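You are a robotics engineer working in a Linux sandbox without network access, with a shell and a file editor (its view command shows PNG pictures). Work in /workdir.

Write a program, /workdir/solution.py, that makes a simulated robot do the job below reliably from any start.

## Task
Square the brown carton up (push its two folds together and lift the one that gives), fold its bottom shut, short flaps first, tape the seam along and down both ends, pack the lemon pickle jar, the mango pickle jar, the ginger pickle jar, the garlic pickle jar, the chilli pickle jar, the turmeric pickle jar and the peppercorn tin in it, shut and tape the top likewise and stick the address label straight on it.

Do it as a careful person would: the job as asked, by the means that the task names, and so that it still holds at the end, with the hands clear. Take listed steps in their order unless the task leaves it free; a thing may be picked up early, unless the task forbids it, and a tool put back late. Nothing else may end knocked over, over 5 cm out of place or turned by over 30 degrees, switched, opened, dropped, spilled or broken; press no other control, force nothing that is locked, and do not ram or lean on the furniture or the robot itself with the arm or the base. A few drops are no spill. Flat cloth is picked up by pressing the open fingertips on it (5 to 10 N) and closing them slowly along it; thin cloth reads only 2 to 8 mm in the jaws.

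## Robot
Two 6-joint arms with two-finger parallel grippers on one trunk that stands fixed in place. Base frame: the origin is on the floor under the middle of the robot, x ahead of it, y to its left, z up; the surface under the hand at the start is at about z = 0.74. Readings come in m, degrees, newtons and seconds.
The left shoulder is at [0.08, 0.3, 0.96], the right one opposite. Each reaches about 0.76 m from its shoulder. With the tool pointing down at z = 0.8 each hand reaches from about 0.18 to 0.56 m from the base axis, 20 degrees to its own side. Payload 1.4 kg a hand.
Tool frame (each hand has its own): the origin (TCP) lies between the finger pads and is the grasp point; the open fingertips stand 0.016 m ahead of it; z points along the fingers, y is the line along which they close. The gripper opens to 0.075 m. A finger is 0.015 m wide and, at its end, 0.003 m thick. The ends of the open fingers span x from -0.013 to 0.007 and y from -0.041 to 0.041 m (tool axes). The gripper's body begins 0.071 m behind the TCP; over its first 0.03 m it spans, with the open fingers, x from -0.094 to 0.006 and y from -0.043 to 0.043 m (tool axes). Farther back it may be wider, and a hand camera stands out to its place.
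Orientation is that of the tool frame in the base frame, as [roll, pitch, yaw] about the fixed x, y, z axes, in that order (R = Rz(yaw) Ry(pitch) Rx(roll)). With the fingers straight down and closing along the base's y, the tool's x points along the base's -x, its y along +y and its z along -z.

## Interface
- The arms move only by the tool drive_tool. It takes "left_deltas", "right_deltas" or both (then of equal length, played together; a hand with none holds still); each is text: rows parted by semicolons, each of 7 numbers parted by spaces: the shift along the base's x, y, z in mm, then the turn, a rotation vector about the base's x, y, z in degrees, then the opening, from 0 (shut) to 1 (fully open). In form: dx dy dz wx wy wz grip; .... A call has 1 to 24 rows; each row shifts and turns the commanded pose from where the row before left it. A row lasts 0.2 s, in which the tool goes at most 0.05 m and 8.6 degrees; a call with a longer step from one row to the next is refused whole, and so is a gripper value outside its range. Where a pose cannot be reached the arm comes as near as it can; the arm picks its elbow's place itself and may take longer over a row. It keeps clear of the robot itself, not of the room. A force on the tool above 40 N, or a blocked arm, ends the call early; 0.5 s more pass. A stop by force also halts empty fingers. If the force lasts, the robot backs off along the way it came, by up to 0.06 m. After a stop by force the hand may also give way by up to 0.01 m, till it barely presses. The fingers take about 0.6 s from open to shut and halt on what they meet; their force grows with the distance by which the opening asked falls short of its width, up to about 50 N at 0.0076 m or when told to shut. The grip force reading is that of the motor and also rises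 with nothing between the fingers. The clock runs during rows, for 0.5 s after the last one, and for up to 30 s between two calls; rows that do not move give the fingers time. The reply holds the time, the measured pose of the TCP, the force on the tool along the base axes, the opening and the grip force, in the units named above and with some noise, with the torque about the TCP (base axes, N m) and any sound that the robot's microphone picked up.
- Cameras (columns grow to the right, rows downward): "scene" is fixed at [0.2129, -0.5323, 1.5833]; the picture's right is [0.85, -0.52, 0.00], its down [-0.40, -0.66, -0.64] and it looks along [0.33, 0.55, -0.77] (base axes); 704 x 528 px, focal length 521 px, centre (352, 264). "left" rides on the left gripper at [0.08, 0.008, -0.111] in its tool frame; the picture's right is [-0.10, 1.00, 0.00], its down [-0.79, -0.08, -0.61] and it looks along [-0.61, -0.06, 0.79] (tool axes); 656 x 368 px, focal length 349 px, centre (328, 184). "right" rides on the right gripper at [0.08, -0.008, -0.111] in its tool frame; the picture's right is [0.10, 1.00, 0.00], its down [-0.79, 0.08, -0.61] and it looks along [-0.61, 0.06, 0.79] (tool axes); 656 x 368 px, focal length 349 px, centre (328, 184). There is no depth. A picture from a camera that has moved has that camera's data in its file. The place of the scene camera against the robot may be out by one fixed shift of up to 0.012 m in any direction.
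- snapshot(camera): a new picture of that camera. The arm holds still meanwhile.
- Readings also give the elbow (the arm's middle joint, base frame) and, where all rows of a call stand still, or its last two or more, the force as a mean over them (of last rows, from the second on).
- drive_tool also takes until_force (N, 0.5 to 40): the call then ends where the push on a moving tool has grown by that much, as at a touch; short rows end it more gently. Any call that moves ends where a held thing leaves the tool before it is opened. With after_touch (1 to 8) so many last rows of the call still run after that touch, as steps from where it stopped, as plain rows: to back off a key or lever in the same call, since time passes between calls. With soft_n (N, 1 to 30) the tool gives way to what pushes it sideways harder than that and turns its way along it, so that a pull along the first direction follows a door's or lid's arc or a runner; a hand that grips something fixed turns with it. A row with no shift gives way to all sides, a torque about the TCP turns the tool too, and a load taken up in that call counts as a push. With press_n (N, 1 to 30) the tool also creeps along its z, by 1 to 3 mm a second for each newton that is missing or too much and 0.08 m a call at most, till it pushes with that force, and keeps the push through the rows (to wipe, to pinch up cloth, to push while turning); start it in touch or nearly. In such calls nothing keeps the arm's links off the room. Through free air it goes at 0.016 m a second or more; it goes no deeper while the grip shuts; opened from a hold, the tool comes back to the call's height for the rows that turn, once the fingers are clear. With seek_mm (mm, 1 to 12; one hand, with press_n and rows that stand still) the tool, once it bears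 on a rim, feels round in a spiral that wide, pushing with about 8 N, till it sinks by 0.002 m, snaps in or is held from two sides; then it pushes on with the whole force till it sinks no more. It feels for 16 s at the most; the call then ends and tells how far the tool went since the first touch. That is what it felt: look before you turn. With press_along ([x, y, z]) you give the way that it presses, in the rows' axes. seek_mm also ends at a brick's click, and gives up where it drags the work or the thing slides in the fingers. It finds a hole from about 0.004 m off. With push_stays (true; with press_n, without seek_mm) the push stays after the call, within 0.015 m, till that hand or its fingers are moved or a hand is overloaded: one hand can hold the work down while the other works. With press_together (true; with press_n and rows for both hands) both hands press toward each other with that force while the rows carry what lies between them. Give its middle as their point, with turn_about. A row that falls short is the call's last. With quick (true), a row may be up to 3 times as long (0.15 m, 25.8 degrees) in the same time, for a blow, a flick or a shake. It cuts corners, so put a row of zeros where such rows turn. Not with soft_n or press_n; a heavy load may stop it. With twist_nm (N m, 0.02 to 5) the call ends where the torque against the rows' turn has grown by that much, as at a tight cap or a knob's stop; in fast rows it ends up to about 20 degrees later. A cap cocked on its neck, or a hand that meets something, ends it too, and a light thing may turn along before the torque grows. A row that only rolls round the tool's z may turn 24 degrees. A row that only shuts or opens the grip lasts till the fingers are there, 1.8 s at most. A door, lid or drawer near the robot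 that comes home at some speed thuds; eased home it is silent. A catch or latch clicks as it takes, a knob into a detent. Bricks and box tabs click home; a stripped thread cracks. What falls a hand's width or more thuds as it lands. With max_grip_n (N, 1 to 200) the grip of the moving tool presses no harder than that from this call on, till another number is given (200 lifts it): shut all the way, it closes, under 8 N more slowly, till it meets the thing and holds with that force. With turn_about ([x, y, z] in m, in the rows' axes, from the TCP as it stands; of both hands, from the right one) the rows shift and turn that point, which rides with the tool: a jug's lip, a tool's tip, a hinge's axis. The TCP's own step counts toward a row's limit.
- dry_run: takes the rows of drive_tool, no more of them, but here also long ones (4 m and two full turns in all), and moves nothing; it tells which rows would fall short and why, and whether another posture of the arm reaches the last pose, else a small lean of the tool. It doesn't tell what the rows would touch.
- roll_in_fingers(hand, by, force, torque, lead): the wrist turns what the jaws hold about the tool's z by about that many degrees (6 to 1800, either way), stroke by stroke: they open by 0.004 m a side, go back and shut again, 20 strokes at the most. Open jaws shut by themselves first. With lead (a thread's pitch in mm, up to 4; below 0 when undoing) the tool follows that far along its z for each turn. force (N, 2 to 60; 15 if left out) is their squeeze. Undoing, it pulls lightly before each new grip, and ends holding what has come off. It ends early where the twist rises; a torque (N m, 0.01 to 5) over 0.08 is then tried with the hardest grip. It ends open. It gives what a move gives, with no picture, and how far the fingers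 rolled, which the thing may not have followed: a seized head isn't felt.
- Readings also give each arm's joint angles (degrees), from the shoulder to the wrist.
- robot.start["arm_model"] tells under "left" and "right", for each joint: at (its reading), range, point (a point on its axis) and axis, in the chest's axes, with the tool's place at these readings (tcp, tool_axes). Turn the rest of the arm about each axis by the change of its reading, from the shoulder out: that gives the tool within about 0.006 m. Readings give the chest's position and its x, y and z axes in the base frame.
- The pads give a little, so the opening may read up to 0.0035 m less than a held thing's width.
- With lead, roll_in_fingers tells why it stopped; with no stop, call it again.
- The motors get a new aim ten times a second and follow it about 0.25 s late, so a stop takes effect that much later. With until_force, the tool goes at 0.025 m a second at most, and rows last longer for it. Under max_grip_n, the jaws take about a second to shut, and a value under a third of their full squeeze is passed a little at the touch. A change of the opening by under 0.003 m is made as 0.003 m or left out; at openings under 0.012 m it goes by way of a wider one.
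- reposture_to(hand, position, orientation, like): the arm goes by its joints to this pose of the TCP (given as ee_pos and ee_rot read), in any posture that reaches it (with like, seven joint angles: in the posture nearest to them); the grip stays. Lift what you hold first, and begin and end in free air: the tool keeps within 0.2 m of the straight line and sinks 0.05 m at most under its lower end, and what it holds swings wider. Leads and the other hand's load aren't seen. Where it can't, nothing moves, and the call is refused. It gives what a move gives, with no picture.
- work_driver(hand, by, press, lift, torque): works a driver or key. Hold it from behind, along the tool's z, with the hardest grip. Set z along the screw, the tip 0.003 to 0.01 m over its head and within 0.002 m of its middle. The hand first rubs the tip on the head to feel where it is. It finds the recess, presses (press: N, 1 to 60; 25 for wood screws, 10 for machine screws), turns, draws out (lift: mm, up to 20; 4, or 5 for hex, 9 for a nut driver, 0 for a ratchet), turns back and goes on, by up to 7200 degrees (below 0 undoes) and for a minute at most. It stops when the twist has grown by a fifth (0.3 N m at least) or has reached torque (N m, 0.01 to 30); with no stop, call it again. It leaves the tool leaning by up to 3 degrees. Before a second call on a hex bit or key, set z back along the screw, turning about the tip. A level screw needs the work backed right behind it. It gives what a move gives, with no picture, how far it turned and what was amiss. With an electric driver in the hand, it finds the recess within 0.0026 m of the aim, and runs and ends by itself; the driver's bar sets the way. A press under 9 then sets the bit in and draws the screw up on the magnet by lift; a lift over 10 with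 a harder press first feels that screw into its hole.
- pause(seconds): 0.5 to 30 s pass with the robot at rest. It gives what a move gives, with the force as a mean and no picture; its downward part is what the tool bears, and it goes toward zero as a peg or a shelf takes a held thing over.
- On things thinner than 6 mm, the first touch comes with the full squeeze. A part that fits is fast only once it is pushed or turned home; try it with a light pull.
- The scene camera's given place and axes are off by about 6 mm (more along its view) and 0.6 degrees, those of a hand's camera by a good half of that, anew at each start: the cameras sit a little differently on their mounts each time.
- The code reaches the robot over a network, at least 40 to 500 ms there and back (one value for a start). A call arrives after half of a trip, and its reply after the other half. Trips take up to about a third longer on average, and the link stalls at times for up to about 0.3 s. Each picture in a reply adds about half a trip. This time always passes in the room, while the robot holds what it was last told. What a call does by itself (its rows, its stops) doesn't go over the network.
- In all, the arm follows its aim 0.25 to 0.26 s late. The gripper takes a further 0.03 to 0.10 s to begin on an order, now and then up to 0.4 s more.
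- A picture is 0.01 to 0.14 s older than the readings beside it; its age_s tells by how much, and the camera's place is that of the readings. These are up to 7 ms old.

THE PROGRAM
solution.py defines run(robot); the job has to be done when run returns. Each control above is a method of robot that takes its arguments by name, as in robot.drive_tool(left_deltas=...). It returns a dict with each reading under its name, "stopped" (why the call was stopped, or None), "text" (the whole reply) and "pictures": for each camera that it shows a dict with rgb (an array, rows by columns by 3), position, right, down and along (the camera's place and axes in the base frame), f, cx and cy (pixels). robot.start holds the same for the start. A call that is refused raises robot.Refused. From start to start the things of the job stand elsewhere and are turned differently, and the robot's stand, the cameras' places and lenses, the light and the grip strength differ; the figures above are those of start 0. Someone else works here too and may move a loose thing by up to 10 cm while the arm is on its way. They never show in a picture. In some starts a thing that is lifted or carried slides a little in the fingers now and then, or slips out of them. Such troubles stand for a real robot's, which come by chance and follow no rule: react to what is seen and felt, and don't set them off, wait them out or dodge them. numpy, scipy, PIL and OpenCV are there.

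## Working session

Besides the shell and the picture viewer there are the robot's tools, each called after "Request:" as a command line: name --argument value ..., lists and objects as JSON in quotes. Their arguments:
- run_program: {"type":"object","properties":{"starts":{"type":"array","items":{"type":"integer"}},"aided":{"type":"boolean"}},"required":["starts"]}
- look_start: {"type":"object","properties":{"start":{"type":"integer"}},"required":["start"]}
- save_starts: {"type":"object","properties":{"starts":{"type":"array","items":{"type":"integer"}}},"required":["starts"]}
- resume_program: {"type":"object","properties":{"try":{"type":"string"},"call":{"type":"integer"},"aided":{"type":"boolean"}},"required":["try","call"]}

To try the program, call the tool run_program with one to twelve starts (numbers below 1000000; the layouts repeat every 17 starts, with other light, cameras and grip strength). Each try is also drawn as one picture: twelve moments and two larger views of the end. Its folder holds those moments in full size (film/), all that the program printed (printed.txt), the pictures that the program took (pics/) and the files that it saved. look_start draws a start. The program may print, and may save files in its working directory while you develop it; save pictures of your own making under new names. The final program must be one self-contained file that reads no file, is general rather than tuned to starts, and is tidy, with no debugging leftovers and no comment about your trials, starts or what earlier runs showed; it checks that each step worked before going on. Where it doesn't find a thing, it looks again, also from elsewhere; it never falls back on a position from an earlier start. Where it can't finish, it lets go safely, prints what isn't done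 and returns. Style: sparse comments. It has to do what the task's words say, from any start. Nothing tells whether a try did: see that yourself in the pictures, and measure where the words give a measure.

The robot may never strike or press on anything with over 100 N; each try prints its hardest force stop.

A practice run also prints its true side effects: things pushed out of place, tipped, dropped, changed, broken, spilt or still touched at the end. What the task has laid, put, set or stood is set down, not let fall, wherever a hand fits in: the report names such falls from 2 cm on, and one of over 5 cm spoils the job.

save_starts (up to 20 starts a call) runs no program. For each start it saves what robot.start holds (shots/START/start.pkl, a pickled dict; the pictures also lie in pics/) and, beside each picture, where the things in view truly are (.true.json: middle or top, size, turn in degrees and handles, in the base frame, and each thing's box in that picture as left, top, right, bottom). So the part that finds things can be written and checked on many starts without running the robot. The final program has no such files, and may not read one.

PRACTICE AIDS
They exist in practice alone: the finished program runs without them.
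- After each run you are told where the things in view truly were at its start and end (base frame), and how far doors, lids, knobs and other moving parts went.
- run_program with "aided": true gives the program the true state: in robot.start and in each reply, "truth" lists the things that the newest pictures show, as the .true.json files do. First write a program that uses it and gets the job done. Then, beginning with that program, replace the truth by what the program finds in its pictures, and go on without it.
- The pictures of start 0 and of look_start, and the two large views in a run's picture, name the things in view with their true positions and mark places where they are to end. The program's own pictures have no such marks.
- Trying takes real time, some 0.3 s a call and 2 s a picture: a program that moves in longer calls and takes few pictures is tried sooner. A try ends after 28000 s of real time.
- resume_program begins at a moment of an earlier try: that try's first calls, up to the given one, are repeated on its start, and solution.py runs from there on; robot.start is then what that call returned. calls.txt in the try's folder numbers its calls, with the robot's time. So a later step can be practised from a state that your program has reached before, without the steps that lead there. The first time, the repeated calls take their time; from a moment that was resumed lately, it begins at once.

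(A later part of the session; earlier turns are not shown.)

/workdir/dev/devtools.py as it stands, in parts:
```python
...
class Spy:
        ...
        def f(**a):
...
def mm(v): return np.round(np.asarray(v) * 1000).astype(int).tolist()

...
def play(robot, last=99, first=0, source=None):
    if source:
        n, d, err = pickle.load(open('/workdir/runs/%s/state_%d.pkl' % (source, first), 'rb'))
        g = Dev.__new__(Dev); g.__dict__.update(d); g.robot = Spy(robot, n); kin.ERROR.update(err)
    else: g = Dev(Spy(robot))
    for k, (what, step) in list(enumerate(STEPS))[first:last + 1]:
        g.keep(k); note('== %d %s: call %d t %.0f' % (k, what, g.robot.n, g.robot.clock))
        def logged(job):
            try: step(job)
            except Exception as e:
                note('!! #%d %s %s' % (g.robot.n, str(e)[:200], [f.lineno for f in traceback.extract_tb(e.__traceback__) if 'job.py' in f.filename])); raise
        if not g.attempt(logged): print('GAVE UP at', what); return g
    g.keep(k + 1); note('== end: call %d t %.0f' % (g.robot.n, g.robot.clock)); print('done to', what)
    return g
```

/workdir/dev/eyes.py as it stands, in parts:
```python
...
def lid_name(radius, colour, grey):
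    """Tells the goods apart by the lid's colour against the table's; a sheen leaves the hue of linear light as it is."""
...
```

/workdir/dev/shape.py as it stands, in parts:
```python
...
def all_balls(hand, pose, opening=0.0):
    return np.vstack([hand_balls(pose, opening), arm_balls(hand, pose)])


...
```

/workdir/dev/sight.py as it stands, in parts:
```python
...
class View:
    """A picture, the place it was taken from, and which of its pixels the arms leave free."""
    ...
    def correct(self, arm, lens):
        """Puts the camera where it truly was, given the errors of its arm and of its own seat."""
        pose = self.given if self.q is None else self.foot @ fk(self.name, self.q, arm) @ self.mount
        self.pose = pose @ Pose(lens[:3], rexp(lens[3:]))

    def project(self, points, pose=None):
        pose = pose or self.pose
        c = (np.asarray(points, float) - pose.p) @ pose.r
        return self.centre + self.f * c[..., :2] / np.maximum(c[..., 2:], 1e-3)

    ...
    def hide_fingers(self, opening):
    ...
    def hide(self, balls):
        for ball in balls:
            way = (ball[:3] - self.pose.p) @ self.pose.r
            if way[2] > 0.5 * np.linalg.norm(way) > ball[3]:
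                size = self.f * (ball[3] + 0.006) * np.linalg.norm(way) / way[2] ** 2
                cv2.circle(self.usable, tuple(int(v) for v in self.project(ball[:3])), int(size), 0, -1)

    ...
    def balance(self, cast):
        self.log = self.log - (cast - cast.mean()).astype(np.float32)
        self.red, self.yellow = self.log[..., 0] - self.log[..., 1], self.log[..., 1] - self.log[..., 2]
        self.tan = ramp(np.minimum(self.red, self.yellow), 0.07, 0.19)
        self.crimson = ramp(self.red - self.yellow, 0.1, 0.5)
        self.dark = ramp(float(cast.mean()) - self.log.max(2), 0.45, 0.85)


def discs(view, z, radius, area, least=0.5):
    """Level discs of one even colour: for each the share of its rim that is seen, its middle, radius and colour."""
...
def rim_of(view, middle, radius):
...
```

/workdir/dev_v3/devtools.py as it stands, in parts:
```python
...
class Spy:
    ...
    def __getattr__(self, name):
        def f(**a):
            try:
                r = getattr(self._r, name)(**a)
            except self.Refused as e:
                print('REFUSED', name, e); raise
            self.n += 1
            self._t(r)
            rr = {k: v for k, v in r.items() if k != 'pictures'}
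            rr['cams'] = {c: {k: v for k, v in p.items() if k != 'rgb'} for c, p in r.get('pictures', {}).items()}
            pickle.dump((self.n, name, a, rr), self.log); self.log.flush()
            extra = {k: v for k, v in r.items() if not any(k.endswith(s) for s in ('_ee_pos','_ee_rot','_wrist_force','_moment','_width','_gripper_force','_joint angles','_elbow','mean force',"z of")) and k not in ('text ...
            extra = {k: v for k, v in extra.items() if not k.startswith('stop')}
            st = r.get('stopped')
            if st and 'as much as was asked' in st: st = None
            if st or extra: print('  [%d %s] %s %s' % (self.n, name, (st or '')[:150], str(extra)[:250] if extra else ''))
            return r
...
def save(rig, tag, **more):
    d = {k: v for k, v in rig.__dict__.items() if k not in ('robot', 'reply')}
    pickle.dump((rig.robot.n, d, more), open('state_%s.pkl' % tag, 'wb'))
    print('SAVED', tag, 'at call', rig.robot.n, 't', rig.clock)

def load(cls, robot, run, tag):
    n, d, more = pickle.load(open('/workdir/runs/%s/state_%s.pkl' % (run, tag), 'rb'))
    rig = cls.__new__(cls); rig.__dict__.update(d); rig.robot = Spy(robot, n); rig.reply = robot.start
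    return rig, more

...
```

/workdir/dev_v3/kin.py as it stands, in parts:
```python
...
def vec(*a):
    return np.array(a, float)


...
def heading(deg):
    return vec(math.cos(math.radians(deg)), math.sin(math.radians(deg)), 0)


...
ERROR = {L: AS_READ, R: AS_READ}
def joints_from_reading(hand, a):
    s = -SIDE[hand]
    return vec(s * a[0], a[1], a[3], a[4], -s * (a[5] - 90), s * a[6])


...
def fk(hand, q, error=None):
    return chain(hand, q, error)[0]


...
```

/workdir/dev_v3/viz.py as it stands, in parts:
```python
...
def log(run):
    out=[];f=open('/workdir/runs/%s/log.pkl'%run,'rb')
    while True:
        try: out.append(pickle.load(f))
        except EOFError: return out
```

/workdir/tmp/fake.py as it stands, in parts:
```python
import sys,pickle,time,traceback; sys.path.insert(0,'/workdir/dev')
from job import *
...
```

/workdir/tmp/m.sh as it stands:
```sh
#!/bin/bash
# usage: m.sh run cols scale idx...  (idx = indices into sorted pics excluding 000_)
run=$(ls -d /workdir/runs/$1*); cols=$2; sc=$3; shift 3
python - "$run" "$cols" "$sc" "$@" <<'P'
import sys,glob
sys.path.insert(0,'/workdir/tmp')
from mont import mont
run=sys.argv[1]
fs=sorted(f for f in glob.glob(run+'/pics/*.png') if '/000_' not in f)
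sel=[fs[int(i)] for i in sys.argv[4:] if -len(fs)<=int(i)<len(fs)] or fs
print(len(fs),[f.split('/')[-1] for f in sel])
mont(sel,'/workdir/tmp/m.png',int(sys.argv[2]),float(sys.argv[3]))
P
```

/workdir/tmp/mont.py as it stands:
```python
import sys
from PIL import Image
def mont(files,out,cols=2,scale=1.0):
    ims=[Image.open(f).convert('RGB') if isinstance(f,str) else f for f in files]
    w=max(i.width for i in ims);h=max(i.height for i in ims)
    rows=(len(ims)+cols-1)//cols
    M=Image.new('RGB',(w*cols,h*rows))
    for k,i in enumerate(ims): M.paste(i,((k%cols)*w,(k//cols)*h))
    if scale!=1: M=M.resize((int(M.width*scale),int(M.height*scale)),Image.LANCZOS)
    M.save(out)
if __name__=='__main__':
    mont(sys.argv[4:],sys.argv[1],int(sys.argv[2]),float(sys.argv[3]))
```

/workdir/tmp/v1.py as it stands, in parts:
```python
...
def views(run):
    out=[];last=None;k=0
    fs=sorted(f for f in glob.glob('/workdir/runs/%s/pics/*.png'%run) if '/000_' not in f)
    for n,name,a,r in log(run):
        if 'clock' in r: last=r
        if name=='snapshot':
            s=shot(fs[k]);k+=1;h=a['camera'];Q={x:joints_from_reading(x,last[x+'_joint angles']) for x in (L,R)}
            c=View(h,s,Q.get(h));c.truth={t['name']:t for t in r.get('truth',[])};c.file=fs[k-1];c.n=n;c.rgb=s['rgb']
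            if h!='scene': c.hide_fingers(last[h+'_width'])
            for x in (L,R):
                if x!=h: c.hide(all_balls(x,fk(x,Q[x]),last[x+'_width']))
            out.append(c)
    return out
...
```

Request:
run_program --starts '[0,3,7,9,13,16]' --aided true

```text
start 0: the program ran to its end; ended at 495 s after 475 calls; force stops 0; side effects: none; picture: runs/080_start0/film.png
truly, at the start (base frame, m): brown carton middle [0.401, 0.014, 0.742], turned -78.0 degrees; lemon pickle jar middle [0.308, 0.204, 0.775], turned 126.0 degrees; brown carton inside top [0.36, 0.005, 0.824], turned -78.0 degrees; mango pickle jar middle [0.564, 0.45, 0.775], turned 49.0 degrees; ginger pickle jar middle [0.432, 0.452, 0.775], turned 179.0 degrees; garlic pickle jar middle [0.304, 0.289, 0.775], turned 35.0 degrees; chilli pickle jar middle [0.623, 0.077, 0.775], turned -30.0 degrees; turmeric pickle jar middle [0.412, 0.331, 0.775], turned 7.0 degrees; peppercorn tin middle [0.55, 0.165, 0.766], turned -175.0 degrees; address label middle [0.766, -0.304, 0.815], turned -66.0 degrees; brown carton left bottom flap middle [0.312, 0.026, 0.748], turned to 0.0 degrees (shut 90.0, open 0.0); brown carton front bottom flap middle [0.315, -0.004, 0.742], turned to -0.0 degrees (shut 90.0, open 0.0); brown carton back bottom flap middle [0.349, -0.161, 0.751], turned to 0.0 degrees (shut 90.0, open 0.0); brown carton left wall middle [0.395, 0.044, 0.748], turned to 2.0 degrees (shut 90.0, open 0.0); brown carton right bottom flap middle [0.359, -0.189, 0.745], turned to -0.0 degrees (shut 90.0, open 0.0); brown carton back wall middle [0.435, -0.142, 0.751], turned to 178.0 degrees (shut 90.0, open 0.0)
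truly, at the end (base frame, m): brown carton middle [0.401, 0.014, 0.742], turned -78.0 degrees; lemon pickle jar middle [0.308, 0.204, 0.775], turned 126.0 degrees; brown carton inside top [0.36, 0.005, 0.824], turned -78.0 degrees; mango pickle jar middle [0.564, 0.45, 0.775], turned 49.0 degrees; ginger pickle jar middle [0.432, 0.452, 0.775], turned 179.0 degrees; garlic pickle jar middle [0.304, 0.289, 0.775], turned 35.0 degrees; chilli pickle jar middle [0.488, 0.402, 0.775], turned -25.0 degrees; turmeric pickle jar middle [0.412, 0.331, 0.775], turned 7.0 degrees; peppercorn tin middle [0.55, 0.165, 0.766], turned -175.0 degrees; address label middle [0.766, -0.304, 0.815], turned -66.0 degrees; red tape gun middle [0.433, -0.37, 0.769], turned 0.0 degrees; lemon half middle [0.435, -0.585, 0.757], turned -90.0 degrees; lemon coaster middle [0.435, -0.585, 0.743], turned -90.0 degrees; slatted press cage middle [0.345, -0.65, 0.768], turned -90.0 degrees; brown carton back bottom flap middle [0.349, -0.161, 0.751], turned to 0.0 degrees (shut 90.0, open 0.0); brown carton back wall middle [0.435, -0.142, 0.751], turned to 178.0 degrees (shut 90.0, open 0.0)
truly, parts that move: brown carton left bottom flap turns from 90 (shut) to 0 (open) degrees: 0 at the start, 0 to 0 on the way, 0 at the end; brown carton front bottom flap turns from 90 (shut) to 0 (open) degrees: -0 at the start, -0 to -0 on the way, -0 at the end; brown carton back bottom flap turns from 90 (shut) to 0 (open) degrees: 0 at the start, 0 to 0 on the way, 0 at the end; brown carton left wall turns from 90 (shut) to 0 (open) degrees: 2 at the start, 2 to 2 on the way, 2 at the end; brown carton right bottom flap turns from 90 (shut) to 0 (open) degrees: -0 at the start, -0 to -0 on the way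, -0 at the end; brown carton back wall turns from 90 (shut) to 0 (open) degrees: 178 at the start, 178 to 178 on the way, 178 at the end; brown carton left top flap turns from 90 (shut) to 0 (open) degrees: 0 at the start, 0 to 0 on the way, 0 at the end; brown carton front top flap turns from 90 (shut) to 0 (open) degrees: -0 at the start, -0 to -0 on the way, -0 at the end
Trouble: the goods stay in the way
Trouble: the goods stay in the way
Trouble: the goods stay in the way
GAVE UP at square the carton up

start 3: the program ran to its end; ended at 439 s after 475 calls; force stops 0; side effects: none; picture: runs/080_start3/film.png
truly, at the start (base frame, m): brown carton middle [0.365, 0.053, 0.742], turned -57.0 degrees; lemon pickle jar middle [0.65, -0.012, 0.775], turned 153.0 degrees; brown carton inside top [0.33, 0.031, 0.823], turned -57.0 degrees; mango pickle jar middle [0.331, 0.281, 0.775], turned -77.0 degrees; ginger pickle jar middle [0.423, 0.238, 0.775], turned 60.0 degrees; garlic pickle jar middle [0.454, 0.375, 0.775], turned 16.0 degrees; chilli pickle jar middle [0.622, 0.294, 0.775], turned -133.0 degrees; turmeric pickle jar middle [0.539, 0.199, 0.775], turned 169.0 degrees; peppercorn tin middle [0.65, 0.205, 0.766], turned 170.0 degrees; address label middle [0.667, -0.34, 0.815], turned -90.0 degrees; brown carton front bottom flap middle [0.291, 0.005, 0.742], turned to 0.0 degrees (shut 90.0, open 0.0); brown carton left bottom flap middle [0.278, 0.033, 0.748], turned to 0.0 degrees (shut 90.0, open 0.0); brown carton back bottom flap middle [0.377, -0.129, 0.751], turned to 0.0 degrees (shut 90.0, open 0.0); brown carton left wall middle [0.349, 0.079, 0.748], turned to 2.0 degrees (shut 90.0, open 0.0); brown carton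 left top flap middle [0.421, 0.124, 0.748], turned to 0.0 degrees (shut 90.0, open 0.0); brown carton back wall middle [0.452, -0.081, 0.751], turned to 178.0 degrees (shut 90.0, open 0.0)
truly, at the end (base frame, m): lemon pickle jar middle [0.479, 0.416, 0.775], turned -123.0 degrees; brown carton inside top [0.33, 0.031, 0.823], turned -57.0 degrees; mango pickle jar middle [0.331, 0.281, 0.775], turned -77.0 degrees; ginger pickle jar middle [0.423, 0.238, 0.775], turned 60.0 degrees; garlic pickle jar middle [0.451, 0.369, 0.775], turned 14.0 degrees; chilli pickle jar middle [0.622, 0.294, 0.775], turned -133.0 degrees; turmeric pickle jar middle [0.539, 0.199, 0.775], turned 169.0 degrees; peppercorn tin middle [0.65, 0.205, 0.766], turned 170.0 degrees; address label middle [0.667, -0.34, 0.815], turned -90.0 degrees; red tape gun middle [0.433, -0.37, 0.769], turned 0.0 degrees; lemon half middle [0.435, -0.585, 0.757], turned -90.0 degrees; lemon coaster middle [0.435, -0.585, 0.743], turned -90.0 degrees; slatted press cage middle [0.345, -0.65, 0.768], turned -90.0 degrees; brown carton left wall middle [0.349, 0.079, 0.748], turned to 2.0 degrees (shut 90.0, open 0.0); brown carton left top flap middle [0.421, 0.124, 0.748], turned to 0.0 degrees (shut 90.0, open 0.0); brown carton right bottom flap middle [0.396, -0.153, 0.745], turned to -0.0 degrees (shut 90.0, open 0.0)
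truly, parts that move: brown carton front bottom flap turns from 90 (shut) to 0 (open) degrees: 0 at the start, 0 to 0 on the way, 0 at the end; brown carton left bottom flap turns from 90 (shut) to 0 (open) degrees: 0 at the start, 0 to 0 on the way, 0 at the end; brown carton back bottom flap turns from 90 (shut) to 0 (open) degrees: 0 at the start, 0 to 0 on the way, 0 at the end; brown carton left wall turns from 90 (shut) to 0 (open) degrees: 2 at the start, 2 to 2 on the way, 2 at the end; brown carton left top flap turns from 90 (shut) to 0 (open) degrees: 0 at the start, 0 to 0 on the way, 0 at the end; brown carton back wall turns from 90 (shut) to 0 (open) degrees: 178 at the start, 178 to 178 on the way, 178 at the end; brown carton front top flap turns from 90 (shut) to 0 (open) degrees: 0 at the start, 0 to 0 on the way, 0 at the end; brown carton right bottom flap turns from 90 (shut) to 0 (open) degrees: -0 at the start, -0 to -0 on the way, -0 at the end
Trouble: the goods stay in the way
Trouble: the goods stay in the way
Trouble: the goods stay in the way
GAVE UP at square the carton up

start 7: the program ran to its end; ended at 1006 s after 658 calls; force stops 0; side effects: none; picture: runs/080_start7/film.png
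truly, at the start (base frame, m): brown carton middle [0.354, 0.014, 0.742], turned -97.0 degrees; lemon pickle jar middle [0.316, 0.182, 0.775], turned 49.0 degrees; brown carton inside top [0.312, 0.019, 0.823], turned -97.0 degrees; mango pickle jar middle [0.218, 0.178, 0.775], turned 94.0 degrees; ginger pickle jar middle [0.571, 0.338, 0.775], turned 62.0 degrees; garlic pickle jar middle [0.319, 0.27, 0.775], turned -85.0 degrees; chilli pickle jar middle [0.578, 0.046, 0.775], turned 136.0 degrees; turmeric pickle jar middle [0.425, 0.223, 0.775], turned 19.0 degrees; peppercorn tin middle [0.557, -0.058, 0.766], turned 88.0 degrees; address label middle [0.686, -0.374, 0.815], turned -72.0 degrees; brown carton back bottom flap middle [0.247, -0.134, 0.751], turned to 0.0 degrees (shut 90.0, open 0.0); brown carton back wall middle [0.335, -0.145, 0.751], turned to 178.0 degrees (shut 90.0, open 0.0); brown carton right bottom flap middle [0.247, -0.165, 0.745], turned to -0.0 degrees (shut 90.0, open 0.0); brown carton front bottom flap middle [0.265, 0.025, 0.742], turned to 0.0 degrees (shut 90.0, open 0.0); brown carton left bottom flap middle [0.273, 0.054, 0.748], turned to 0.0 degrees (shut 90.0, open 0.0); brown carton right wall middle [0.331, -0.175, 0.745], turned to 2.0 degrees (shut 90.0, open 0.0)
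truly, at the end (base frame, m): brown carton middle [0.354, 0.014, 0.742], turned -97.0 degrees; lemon pickle jar middle [0.316, 0.182, 0.775], turned 49.0 degrees; brown carton inside top [0.312, 0.019, 0.823], turned -97.0 degrees; mango pickle jar middle [0.218, 0.178, 0.775], turned 94.0 degrees; ginger pickle jar middle [0.571, 0.338, 0.775], turned 62.0 degrees; garlic pickle jar middle [0.319, 0.27, 0.775], turned -85.0 degrees; chilli pickle jar middle [0.382, 0.396, 0.775], turned 164.0 degrees; turmeric pickle jar middle [0.425, 0.223, 0.775], turned 19.0 degrees; peppercorn tin middle [0.476, 0.392, 0.766], turned 136.0 degrees; address label middle [0.686, -0.374, 0.815], turned -72.0 degrees; red tape gun middle [0.383, -0.42, 0.769], turned 0.0 degrees; lemon half middle [0.385, -0.635, 0.757], turned -90.0 degrees; brown carton right top flap middle [0.416, -0.185, 0.745], turned to -0.0 degrees (shut 90.0, open 0.0); lemon coaster middle [0.385, -0.635, 0.743], turned -90.0 degrees; brown carton left bottom flap middle [0.273, 0.054, 0.748], turned to 0.0 degrees (shut 90.0, open 0.0); brown carton right wall middle [0.331, -0.175, 0.745], turned to 2.0 degrees (shut 90.0, open 0.0)
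truly, parts that move: brown carton back bottom flap turns from 90 (shut) to 0 (open) degrees: 0 at the start, 0 to 0 on the way, 0 at the end; brown carton back wall turns from 90 (shut) to 0 (open) degrees: 178 at the start, 178 to 178 on the way, 178 at the end; brown carton right bottom flap turns from 90 (shut) to 0 (open) degrees: -0 at the start, -0 to -0 on the way, -0 at the end; brown carton front bottom flap turns from 90 (shut) to 0 (open) degrees: 0 at the start, 0 to 0 on the way, 0 at the end; brown carton left bottom flap turns from 90 (shut) to 0 (open) degrees: 0 at the start, 0 to 0 on the way, 0 at the end; brown carton right wall turns from 90 (shut) to 0 (open) degrees: 2 at the start, 2 to 2 on the way, 2 at the end; brown carton left top flap turns from 90 (shut) to 0 (open) degrees: 0 at the start, 0 to 0 on the way, 0 at the end; brown carton left wall turns from 90 (shut) to 0 (open) degrees: 2 at the start, 2 to 2 on the way, 2 at the end
Trouble: the goods stay in the way
Trouble: the goods stay in the way
Trouble: the goods stay in the way
GAVE UP at square the carton up

start 9: the program ran to its end; ended at 482 s after 503 calls; force stops 0; side effects: none; picture: runs/080_start9/film.png
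truly, at the start (base frame, m): brown carton middle [0.435, 0.03, 0.742], turned -90.0 degrees; lemon pickle jar middle [0.304, 0.19, 0.775], turned 159.0 degrees; brown carton inside top [0.393, 0.03, 0.823], turned -90.0 degrees; mango pickle jar middle [0.59, 0.232, 0.775], turned -38.0 degrees; ginger pickle jar middle [0.498, 0.222, 0.775], turned 166.0 degrees; garlic pickle jar middle [0.527, 0.393, 0.775], turned 61.0 degrees; chilli pickle jar middle [0.62, 0.017, 0.775], turned 95.0 degrees; turmeric pickle jar middle [0.489, 0.304, 0.775], turned -109.0 degrees; peppercorn tin middle [0.64, -0.089, 0.766], turned -167.0 degrees; address label middle [0.65, -0.31, 0.815], turned -90.0 degrees; brown carton back bottom flap middle [0.346, -0.13, 0.751], turned to 0.0 degrees (shut 90.0, open 0.0); brown carton right bottom flap middle [0.35, -0.16, 0.745], turned to -0.0 degrees (shut 90.0, open 0.0); brown carton front bottom flap middle [0.346, 0.03, 0.742], turned to 0.0 degrees (shut 90.0, open 0.0); brown carton left bottom flap middle [0.35, 0.06, 0.748], turned to 0.0 degrees (shut 90.0, open 0.0); brown carton back wall middle [0.435, -0.13, 0.751], turned to 178.0 degrees (shut 90.0, open 0.0); brown carton right wall middle [0.435, -0.16, 0.745], turned to 2.0 degrees (shut 90.0, open 0.0)
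truly, at the end (base frame, m): brown carton middle [0.435, 0.03, 0.742], turned -90.0 degrees; lemon pickle jar middle [0.304, 0.19, 0.775], turned 159.0 degrees; brown carton inside top [0.393, 0.03, 0.823], turned -90.0 degrees; mango pickle jar middle [0.318, 0.398, 0.775], turned -11.0 degrees; ginger pickle jar middle [0.554, 0.322, 0.775], turned -110.0 degrees; garlic pickle jar middle [0.527, 0.393, 0.775], turned 61.0 degrees; chilli pickle jar middle [0.423, 0.4, 0.775], turned 136.0 degrees; turmeric pickle jar middle [0.489, 0.304, 0.775], turned -109.0 degrees; peppercorn tin middle [0.355, 0.313, 0.766], turned -113.0 degrees; address label middle [0.65, -0.31, 0.815], turned -90.0 degrees; red tape gun middle [0.433, -0.37, 0.769], turned 0.0 degrees; lemon half middle [0.435, -0.585, 0.757], turned -90.0 degrees; lemon coaster middle [0.435, -0.585, 0.743], turned -90.0 degrees; brown carton right wall middle [0.435, -0.16, 0.745], turned to 2.0 degrees (shut 90.0, open 0.0); brown carton right bottom flap middle [0.35, -0.16, 0.745], turned to -0.0 degrees (shut 90.0, open 0.0); wooden plunger middle [0.525, -0.635, 0.765], turned -90.0 degrees
truly, parts that move: brown carton back bottom flap turns from 90 (shut) to 0 (open) degrees: 0 at the start, 0 to 0 on the way, 0 at the end; brown carton right bottom flap turns from 90 (shut) to 0 (open) degrees: -0 at the start, -0 to -0 on the way, -0 at the end; brown carton front bottom flap turns from 90 (shut) to 0 (open) degrees: 0 at the start, 0 to 0 on the way, 0 at the end; brown carton left bottom flap turns from 90 (shut) to 0 (open) degrees: 0 at the start, 0 to 0 on the way, 0 at the end; brown carton back wall turns from 90 (shut) to 0 (open) degrees: 178 at the start, 178 to 178 on the way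, 178 at the end; brown carton right wall turns from 90 (shut) to 0 (open) degrees: 2 at the start, 2 to 2 on the way, 2 at the end; brown carton left wall turns from 90 (shut) to 0 (open) degrees: 2 at the start, 2 to 2 on the way, 2 at the end; brown carton left top flap turns from 90 (shut) to 0 (open) degrees: 0 at the start, 0 to 0 on the way, 0 at the end
Trouble: the goods stay in the way
Trouble: the goods stay in the way
Trouble: the goods stay in the way
GAVE UP at square the carton up

start 13: the program ran to its end; ended at 569 s after 475 calls; force stops 0; side effects: none; picture: runs/080_start13/film.png
truly, at the start (base frame, m): brown carton middle [0.43, 0.059, 0.742], turned -88.0 degrees; lemon pickle jar middle [0.362, 0.248, 0.775], turned -55.0 degrees; brown carton inside top [0.388, 0.058, 0.824], turned -88.0 degrees; mango pickle jar middle [0.551, 0.419, 0.775], turned -158.0 degrees; ginger pickle jar middle [0.49, 0.27, 0.775], turned -89.0 degrees; garlic pickle jar middle [0.608, 0.16, 0.775], turned -86.0 degrees; chilli pickle jar middle [0.606, 0.021, 0.775], turned 163.0 degrees; turmeric pickle jar middle [0.644, 0.373, 0.775], turned 103.0 degrees; peppercorn tin middle [0.686, 0.144, 0.766], turned -139.0 degrees; address label middle [0.7, -0.26, 0.815], turned -90.0 degrees; brown carton back bottom flap middle [0.346, -0.103, 0.751], turned to 0.0 degrees (shut 90.0, open 0.0); brown carton right bottom flap middle [0.35, -0.133, 0.745], turned to -0.0 degrees (shut 90.0, open 0.0); brown carton front bottom flap middle [0.341, 0.057, 0.742], turned to -0.0 degrees (shut 90.0, open 0.0); brown carton left bottom flap middle [0.344, 0.087, 0.748], turned to 0.0 degrees (shut 90.0, open 0.0); brown carton back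 wall middle [0.434, -0.101, 0.751], turned to 178.0 degrees (shut 90.0, open 0.0); brown carton left wall middle [0.429, 0.089, 0.748], turned to 2.0 degrees (shut 90.0, open 0.0)
truly, at the end (base frame, m): brown carton middle [0.43, 0.059, 0.742], turned -88.0 degrees; lemon pickle jar middle [0.362, 0.248, 0.775], turned -55.0 degrees; brown carton inside top [0.388, 0.058, 0.824], turned -88.0 degrees; mango pickle jar middle [0.551, 0.419, 0.775], turned -158.0 degrees; ginger pickle jar middle [0.49, 0.27, 0.775], turned -89.0 degrees; garlic pickle jar middle [0.608, 0.16, 0.775], turned -86.0 degrees; chilli pickle jar middle [0.444, 0.397, 0.775], turned -156.0 degrees; turmeric pickle jar middle [0.644, 0.373, 0.775], turned 103.0 degrees; peppercorn tin middle [0.686, 0.144, 0.766], turned -139.0 degrees; address label middle [0.7, -0.26, 0.815], turned -90.0 degrees; red tape gun middle [0.483, -0.32, 0.769], turned 0.0 degrees; lemon half middle [0.485, -0.535, 0.757], turned -90.0 degrees; slatted press cage middle [0.395, -0.6, 0.768], turned -90.0 degrees; lemon coaster middle [0.485, -0.535, 0.743], turned -90.0 degrees; brown carton left bottom flap middle [0.344, 0.087, 0.748], turned to 0.0 degrees (shut 90.0, open 0.0); wooden plunger middle [0.575, -0.585, 0.765], turned -90.0 degrees
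truly, parts that move: brown carton back bottom flap turns from 90 (shut) to 0 (open) degrees: 0 at the start, 0 to 0 on the way, 0 at the end; brown carton right bottom flap turns from 90 (shut) to 0 (open) degrees: -0 at the start, -0 to -0 on the way, -0 at the end; brown carton front bottom flap turns from 90 (shut) to 0 (open) degrees: -0 at the start, -0 to -0 on the way, -0 at the end; brown carton left bottom flap turns from 90 (shut) to 0 (open) degrees: 0 at the start, 0 to 0 on the way, 0 at the end; brown carton back wall turns from 90 (shut) to 0 (open) degrees: 178 at the start, 178 to 178 on the way, 178 at the end; brown carton left wall turns from 90 (shut) to 0 (open) degrees: 2 at the start, 2 to 2 on the way, 2 at the end; brown carton right wall turns from 90 (shut) to 0 (open) degrees: 2 at the start, 2 to 2 on the way, 2 at the end; brown carton right top flap turns from 90 (shut) to 0 (open) degrees: -0 at the start, -0 to -0 on the way, -0 at the end
Trouble: the goods stay in the way
Trouble: the goods stay in the way
Trouble: the goods stay in the way
GAVE UP at square the carton up

start 16: the program ran to its end; ended at 426 s after 451 calls; force stops 0; side effects: none; picture: runs/080_start16/film.png
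truly, at the start (base frame, m): brown carton middle [0.485, 0.03, 0.742], turned -90.0 degrees; lemon pickle jar middle [0.614, 0.384, 0.775], turned -97.0 degrees; brown carton inside top [0.443, 0.03, 0.823], turned -90.0 degrees; mango pickle jar middle [0.659, 0.267, 0.775], turned -32.0 degrees; ginger pickle jar middle [0.664, 0.148, 0.775], turned 95.0 degrees; garlic pickle jar middle [0.4, 0.392, 0.775], turned -12.0 degrees; chilli pickle jar middle [0.47, 0.221, 0.775], turned 180.0 degrees; turmeric pickle jar middle [0.373, 0.186, 0.775], turned 87.0 degrees; peppercorn tin middle [0.652, -0.042, 0.766], turned -121.0 degrees; address label middle [0.7, -0.31, 0.815], turned -90.0 degrees; brown carton front bottom flap middle [0.396, 0.03, 0.742], turned to 0.0 degrees (shut 90.0, open 0.0); brown carton back bottom flap middle [0.396, -0.13, 0.751], turned to 0.0 degrees (shut 90.0, open 0.0); brown carton left bottom flap middle [0.4, 0.06, 0.748], turned to 0.0 degrees (shut 90.0, open 0.0); brown carton right bottom flap middle [0.4, -0.16, 0.745], turned to -0.0 degrees (shut 90.0, open 0.0); brown carton back wall middle [0.485, -0.13, 0.751], turned to 178.0 degrees (shut 90.0, open 0.0); brown carton left wall middle [0.485, 0.06, 0.748], turned to 2.0 degrees (shut 90.0, open 0.0)
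truly, at the end (base frame, m): brown carton middle [0.484, 0.03, 0.742], turned -90.0 degrees; lemon pickle jar middle [0.614, 0.384, 0.775], turned -97.0 degrees; brown carton inside top [0.441, 0.03, 0.823], turned -90.0 degrees; mango pickle jar middle [0.659, 0.267, 0.775], turned -32.0 degrees; ginger pickle jar middle [0.664, 0.148, 0.775], turned 95.0 degrees; garlic pickle jar middle [0.4, 0.392, 0.775], turned -12.0 degrees; chilli pickle jar middle [0.47, 0.221, 0.775], turned 180.0 degrees; turmeric pickle jar middle [0.373, 0.186, 0.775], turned 87.0 degrees; peppercorn tin middle [0.495, 0.35, 0.766], turned -71.0 degrees; address label middle [0.7, -0.31, 0.815], turned -90.0 degrees; red tape gun middle [0.484, -0.37, 0.769], turned 0.0 degrees; lemon half middle [0.485, -0.585, 0.757], turned -90.0 degrees; lemon coaster middle [0.485, -0.585, 0.743], turned -90.0 degrees; slatted press cage middle [0.395, -0.65, 0.768], turned -90.0 degrees; brown carton right wall middle [0.484, -0.16, 0.745], turned to 2.0 degrees (shut 90.0, open 0.0); brown carton back bottom flap middle [0.395, -0.13, 0.751], turned to 0.0 degrees (shut 90.0, open 0.0)
truly, parts that move: brown carton front bottom flap turns from 90 (shut) to 0 (open) degrees: 0 at the start, 0 to 0 on the way, 0 at the end; brown carton back bottom flap turns from 90 (shut) to 0 (open) degrees: 0 at the start, 0 to 0 on the way, 0 at the end; brown carton left bottom flap turns from 90 (shut) to 0 (open) degrees: 0 at the start, 0 to 0 on the way, 0 at the end; brown carton right bottom flap turns from 90 (shut) to 0 (open) degrees: -0 at the start, -0 to -0 on the way, -0 at the end; brown carton back wall turns from 90 (shut) to 0 (open) degrees: 178 at the start, 178 to 178 on the way, 178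 at the end; brown carton left wall turns from 90 (shut) to 0 (open) degrees: 2 at the start, 2 to 2 on the way, 2 at the end; brown carton right wall turns from 90 (shut) to 0 (open) degrees: 2 at the start, 2 to 2 on the way, 2 at the end; brown carton right top flap turns from 90 (shut) to 0 (open) degrees: -0 at the start, -0 to -0 on the way, -0 at the end
Trouble: the goods stay in the way
Trouble: the goods stay in the way
Trouble: the goods stay in the way
GAVE UP at square the carton up
```

```bash
cd /workdir; for s in 0 3 7 9 13 16; do echo "-- $s"; head -12 runs/080_start$s/notes.txt | cut -c1-140; done
```

```text
-- 0
== 0 look the table over: call 0 t 0
#19 carton lying [397, 11] [103.   1.] share 0.98 ERR [-4, -3] 0.5 true [2.]
#19 gun [339, -393] 1 share 0.81 ERR [-1, -6] 1.0
#19 label [765, -308] 25 share 0.83 ERR [-1, -4] 0.8
== 1 square the carton up: call 19 t 26
#22 lid chilli lean 36 was [-3, -3] now [4, -4]
#38 lid lemon  lean 0 was [-3, -1] now None
#45 lid lemon  lean 0 was [-3, -1] now None
#52 lid lemon  lean 0 was [-3, -1] now None
#59 lid lemon  lean 0 was [-3, -1] now None
#66 lid lemon  lean 0 was [-3, -1] now None
#73 lid lemon  lean 0 was [-3, -1] now None
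-- 3
== 0 look the table over: call 0 t 0
#19 carton lying [363, 53] [123.   1.] share 0.99 ERR [-2, 0] -0.2 true [2.]
#19 gun [341, -387] 0 share 0.77 ERR [1, 0] 0.0
#19 label [665, -340] -1 share 0.82 ERR [-2, 0] -0.8
== 1 square the carton up: call 19 t 24
#22 lid lemon  lean 46 was [-1, -1] now [13, -7]
#38 lid ginger lean 0 was [0, 1] now None
#45 lid ginger lean 0 was [0, 1] now None
#52 lid ginger lean 0 was [0, 1] now None
#59 lid ginger lean 0 was [0, 1] now None
#66 lid ginger lean 0 was [0, 1] now None
#73 lid ginger lean 0 was [0, 1] now None
-- 7
== 0 look the table over: call 0 t 0
#19 carton lying [352, 15] [83.  2.] share 0.98 ERR [-2, 1] -0.0 true [2.]
#19 gun [291, -436] 2 share 0.81 ERR [1, 1] 2.0
#19 label [680, -373] 19 share 0.79 ERR [-6, 1] 0.6
== 1 square the carton up: call 19 t 28
#22 lid pepper lean 36 was [-1, 0] now [9, -10]
#38 lid chilli lean 36 was [0, 1] now [9, -1]
#54 lid turmer lean 0 was [0, 3] now None
#64 lid turmer lean 0 was [0, 3] now None
#74 lid turmer lean 0 was [0, 3] now None
#84 lid turmer lean 0 was [0, 3] now None
#94 lid turmer lean 0 was [0, 3] now None
-- 9
== 0 look the table over: call 0 t 0
#19 carton lying [433, 27] [90.  2.] share 0.97 ERR [-2, -3] -0.2 true [2.]
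#19 gun [339, -392] 0 share 0.80 ERR [-1, -5] 0.0
#19 label [649, -314] 0 share 0.76 ERR [-1, -4] 0.0
== 1 square the carton up: call 19 t 24
#22 lid chilli lean 36 was [-2, -3] now [7, -8]
#38 lid mango  lean 14 was [-1, -2] now [14, -8]
#54 lid ginger lean 0 was [-2, -2] now None
#61 lid ginger lean 0 was [-2, -2] now None
#68 lid ginger lean 0 was [-2, -2] now None
#75 lid ginger lean 0 was [-2, -2] now None
#82 lid ginger lean 0 was [-2, -2] now None
-- 13
== 0 look the table over: call 0 t 0
#19 carton lying [427, 59] [92.  2.] share 0.98 ERR [-3, 0] -0.2 true [2.]
#19 gun [390, -337] 1 share 0.82 ERR [0, 0] 1.0
#19 label [700, -260] -0 share 0.82 ERR [0, 0] -0.4
== 1 square the carton up: call 19 t 28
#22 lid chilli lean 36 was [-1, 0] now [2, -3]
#38 lid ginger lean 0 was [-3, 1] now None
#45 lid ginger lean 0 was [-3, 1] now None
#52 lid ginger lean 0 was [-3, 1] now None
#59 lid ginger lean 0 was [-3, 1] now None
#66 lid ginger lean 0 was [-3, 1] now None
#73 lid ginger lean 0 was [-3, 1] now None
-- 16
== 0 look the table over: call 0 t 0
#19 carton lying [485, 30] [90.  2.] share 0.98 ERR [0, 0] -0.2 true [2.]
#19 gun [392, -390] 1 share 0.84 ERR [2, -3] 0.6
#19 label [700, -313] 0 share 0.75 ERR [0, -3] 0.2
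== 1 square the carton up: call 19 t 23
#22 lid chilli lean 0 was [1, 1] now None
#29 lid chilli lean 0 was [1, 1] now None
#36 lid chilli lean 0 was [1, 1] now None
#43 lid chilli lean 0 was [1, 1] now None
#50 lid chilli lean 0 was [1, 1] now None
#57 lid chilli lean 0 was [1, 1] now None
#64 lid chilli lean 0 was [1, 1] now None
```

```bash
cd /workdir; ls runs/080_start9/pics | head -24 | tr '\n' ' '; tmp/m.sh 080_start9 2 0.8 11 12 13 15; sed -n 18,40p runs/080_start9/calls.txt
```

```text
000_left.json 000_left.png 000_right.json 000_right.png 000_scene.json 000_scene.png 004_left.json 004_left.png 005_right.json 005_right.png 008_left.json 008_left.png 009_right.json 009_right.png 013_left.json 013_left.png 014_right.json 014_right.png 017_left.json 017_left.png 018_right.json 018_right.png 020_left.json 020_left.png 249 ['026_left.png', '046_left.png', '066_left.png', '069_left.png']
18 23.9 s snapshot
19 24.0 s snapshot
20 33.2 s drive_tool
21 36.7 s drive_tool
22 36.8 s snapshot
23 38.2 s drive_tool
24 39.0 s drive_tool
25 40.4 s drive_tool
26 42.6 s drive_tool
27 44.0 s drive_tool
28 45.9 s drive_tool
29 48.8 s drive_tool
30 50.0 s drive_tool
31 51.0 s drive_tool
32 51.8 s drive_tool
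33 53.0 s drive_tool
34 54.0 s drive_tool
35 55.4 s drive_tool
36 56.2 s drive_tool
37 58.4 s drive_tool
38 58.5 s snapshot
39 59.8 s drive_tool
40 60.5 s drive_tool
```

View /workdir/tmp/m.png

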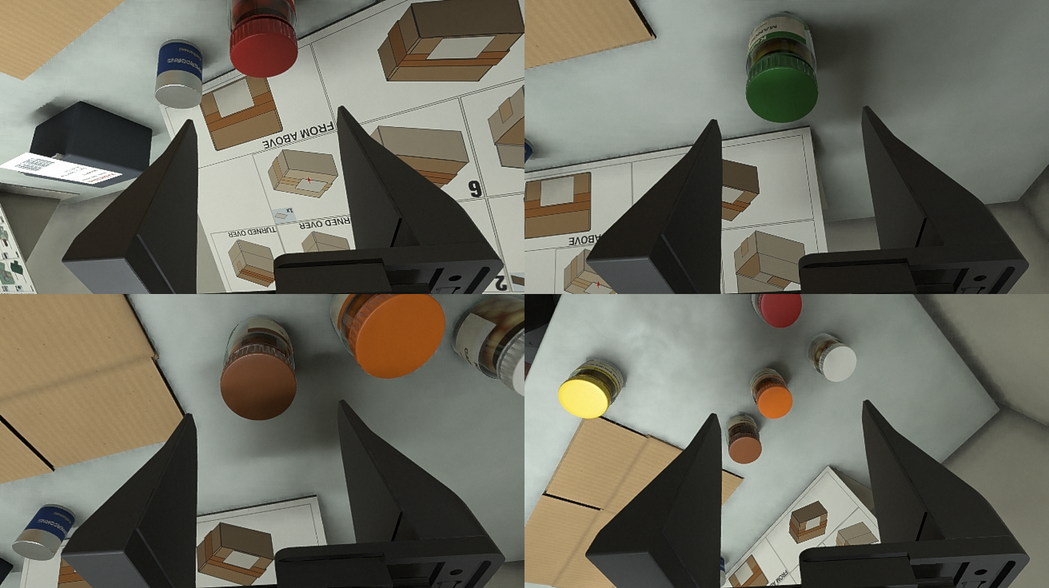

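```bash
cd /workdir; cat > tmp/w.py <<'E'
import sys,glob,time,json,pickle,os,re
sys.path.insert(0,'/workdir/dev');sys.path.insert(0,'/workdir/tmp')
from devtools import *
from PIL import Image,ImageDraw
from mont import mont
def log(run):
    out=[];f=open('/workdir/runs/%s/log.pkl'%run,'rb')
    while True:
        try: out.append(pickle.load(f))
        except EOFError: return out
def shot(path):
    path=path.replace('.png','');j=json.load(open(path+'.json'));j['rgb']=np.array(Image.open(path+'.png').convert('RGB'));return j
class Run:
    def __init__(s,run,state=None):
        s.run=run; s.log=log(run); st=sorted(glob.glob('/workdir/runs/%s/state_*.pkl'%run),key=os.path.getmtime)
        n,s.d,s.err=pickle.load(open(st[-1],'rb')); ERROR.update(s.err)
        fs=sorted((f for f in glob.glob('/workdir/runs/%s/pics/*.png'%run) if '/000_' not in f),key=lambda f:int(f.split('/')[-1].split('_')[0])); s.snaps={}; last=None
        ns=[e for e in s.log if e[1]=='snapshot']; fs=fs[len(fs)-len(ns):] if len(fs)>len(ns) else fs; k=0
        for n,name,a,r in s.log:
            if 'clock' in r: last=r
            if name=='snapshot': s.snaps[n]=(fs[k],a['camera'],last,r); k+=1
    def view(s,n):
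        ERROR.update(s.err); f,h,last,r=s.snaps[n]; p=shot(f); Q={x:joints_from_reading(x,last[x+'_joint angles']) for x in (L,R)}
        c=View(h,p,Q.get(h)); c.truth={t['name']:t for t in r.get('truth',[])}; c.rgb=p['rgb']; c.n=n; c.last=last
        if h!='scene': c.hide_fingers(last[h+'_width'])
        c.correct(ERROR.get(h),s.d['lenses'][h]); c.balance(s.d['casts'][h])
        for x in (L,R):
            if x!=h: c.hide(all_balls(x,fk(x,Q[x]),last[x+'_width']))
        return c
    def show(s,ns,cols=2,scale=0.7): mont([s.snaps[n][0] for n in ns],'/workdir/tmp/m.png',cols,scale)
if __name__=='__main__':
    r=Run(sorted(os.path.basename(d) for d in glob.glob('/workdir/runs/%s'%sys.argv[1]))[-1]); ks=sorted(r.snaps)
    ns=[min(ks,key=lambda k:abs(k-int(a))) for a in sys.argv[4:]]; print(ns); r.show(ns,int(sys.argv[2]),float(sys.argv[3]))
E
cat > tmp/t.py <<'E'
from w import *
for run,n,name in (('080_start9',22,'chilli'),('080_start9',38,'mango'),('080_start9',54,'ginger'),('080_start0',38,'lemon'),('080_start16',22,'chilli'),('080_start7',54,'turm')):
    r=Run(run);v=r.view(n);t=next(t for k,t in v.truth.items() if k.startswith(name));top=vec(*t['centre'][:2],0.81)
    print(run,n,'proj',v.project(top),'box',t['box'],'cam',v.pose.p,'given',v.given.p, 'age',shot(r.snaps[n][0]).get('age_s'))
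    for s,m,rad,col in discs(v,0.81,LID_R,(0.15,0.8,-0.2,0.58),0.3): print('    %.2f'%s,mm(m-top),'%.4f'%rad,lid_name(rad,col,5.0))
    print('   rim',rim_of(v,top,LID_R)[:3],top)
E
cd tmp; python t.py
```

```text
Traceback (most recent call last):
  File "/workdir/tmp/t.py", line 4, in <module>
    print(run,n,'proj',v.project(top),'box',t['box'],'cam',v.pose.p,'given',v.given.p, 'age',shot(r.snaps[n][0]).get('age_s'))
                                            ~^^^^^^^
KeyError: 'box'
```

```bash
cd /workdir/tmp; sed -i "s/'box',t\['box'\],//" t.py; python t.py
```

```text
080_start9 22 proj [334.618  59.072] cam [0.483 0.089 0.943] given [0.479 0.09  0.942] age 0.042
    0.82 [10, -97, 0] 0.0191 peppercorn tin
    0.70 [7, -8, 0] 0.0241 chilli pickle jar
   rim (np.float64(0.2833333333333333), array([0.617, 0.015, 0.81 ]), np.float64(0.023341080271429473)) [0.62  0.017 0.81 ]
080_start9 38 proj [331.253 100.016] cam [0.48  0.252 0.958] given [0.473 0.257 0.953] age 0.047
    0.68 [14, -8, 0] 0.0238 mango pickle jar
    0.32 [144, -304, 0] 0.0237 None
   rim (np.float64(0.11666666666666667), array([0.592, 0.229, 0.81 ]), np.float64(0.02019033085363089)) [0.59  0.232 0.81 ]
080_start9 54 proj [332.174 113.315] cam [0.42  0.242 0.966] given [0.412 0.246 0.96 ] age 0.051
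    0.63 [-6, 79, 0] 0.0227 turmeric pickle jar
   rim (np.float64(0.7833333333333333), array([0.5  , 0.217, 0.81 ]), np.float64(0.023380540168859897)) [0.498 0.222 0.81 ]
080_start0 38 proj [338.243 130.093] cam [0.233 0.239 0.959] given [0.225 0.236 0.956] age 0.04
    0.67 [-5, 82, 0] 0.0231 garlic pickle jar
    0.47 [104, 123, 0] 0.0212 turmeric pickle jar
   rim (np.float64(0.55), array([0.307, 0.201, 0.81 ]), np.float64(0.02281738785088701)) [0.308 0.204 0.81 ]
080_start16 22 proj [319.486 123.13 ] cam [0.39  0.246 0.967] given [0.389 0.242 0.962] age 0.085
    0.45 [153, 165, 0] 0.0217 lemon pickle jar
   rim (np.float64(0.65), array([0.476, 0.22 , 0.81 ]), np.float64(0.02233698466377713)) [0.47  0.221 0.81 ]
080_start7 54 proj [319.922 125.175] cam [0.343 0.252 0.966] given [0.344 0.248 0.963] age 0.036
   rim (np.float64(0.6166666666666667), array([0.429, 0.223, 0.81 ]), np.float64(0.022122746683821463)) [0.425 0.223 0.81 ]
```

```bash
cd /workdir/tmp; cat > t.py <<'E'
from w import *
ims=[]
for run,n,name in (('080_start9',22,'chilli'),('080_start9',38,'mango'),('080_start9',54,'ginger'),('080_start0',38,'lemon'),('080_start16',22,'chilli'),('080_start7',54,'turm'),('080_start7',22,'pepp'),('080_start3',22,'lemon')):
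    r=Run(run);v=r.view(n);t=next(t for k,t in v.truth.items() if k.startswith(name));top=vec(*t['centre'][:2],t['foot_top_z'][1])
    im=cv2.resize(v.rgb,None,fx=2,fy=2,interpolation=cv2.INTER_CUBIC)
    for z in (top[2],0.74):
      for a in range(0,360,10): cv2.circle(im,tuple(int(x) for x in v.project(top*vec(1,1,0)+z*Z+LID_R*heading(a))*2+.5),1,(0,255,255),-1)
    ims.append(im[0:380,500:820]); print(run,np.round(r.err[L],3),r.d['lenses'][L],top)
Image.fromarray(np.vstack([np.hstack(ims[:4]),np.hstack(ims[4:])])).save('m.png')
E
python t.py
```

```text
080_start9 [-0.735 -0.559 -0.586  5.09   1.03   0.172  0.018 -0.001 -0.009] [-0.002  0.002  0.001 -0.002 -0.001  0.002] [0.62  0.017 0.81 ]
080_start9 [-0.735 -0.559 -0.586  5.09   1.03   0.172  0.018 -0.001 -0.009] [-0.002  0.002  0.001 -0.002 -0.001  0.002] [0.59  0.232 0.81 ]
080_start9 [-0.735 -0.559 -0.586  5.09   1.03   0.172  0.018 -0.001 -0.009] [-0.002  0.002  0.001 -0.002 -0.001  0.002] [0.498 0.222 0.81 ]
080_start0 [-0.597 -0.858 -0.469  3.563  1.665  2.747  0.011 -0.004 -0.008] [-0.001  0.    -0.    -0.002 -0.001  0.002] [0.308 0.204 0.81 ]
080_start16 [ 0.054 -0.63  -0.068  1.271 -1.946 -1.629  0.006  0.006 -0.003] [ 0.002 -0.    -0.002 -0.001  0.004 -0.   ] [0.47  0.221 0.81 ]
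080_start7 [-0.225 -0.697  0.04  -1.421  0.696  2.205 -0.005  0.    -0.001] [ 0.     0.003 -0.003 -0.004  0.001  0.001] [0.425 0.223 0.81 ]
080_start7 [-0.225 -0.697  0.04  -1.421  0.696  2.205 -0.005  0.    -0.001] [ 0.     0.003 -0.003 -0.004  0.001  0.001] [ 0.557 -0.058  0.792]
080_start3 [ 0.203 -1.314 -0.054  3.728 -1.85  -1.968  0.014  0.005 -0.011] [-0.001  0.002  0.003 -0.003 -0.007 -0.004] [ 0.65  -0.012  0.81 ]
```

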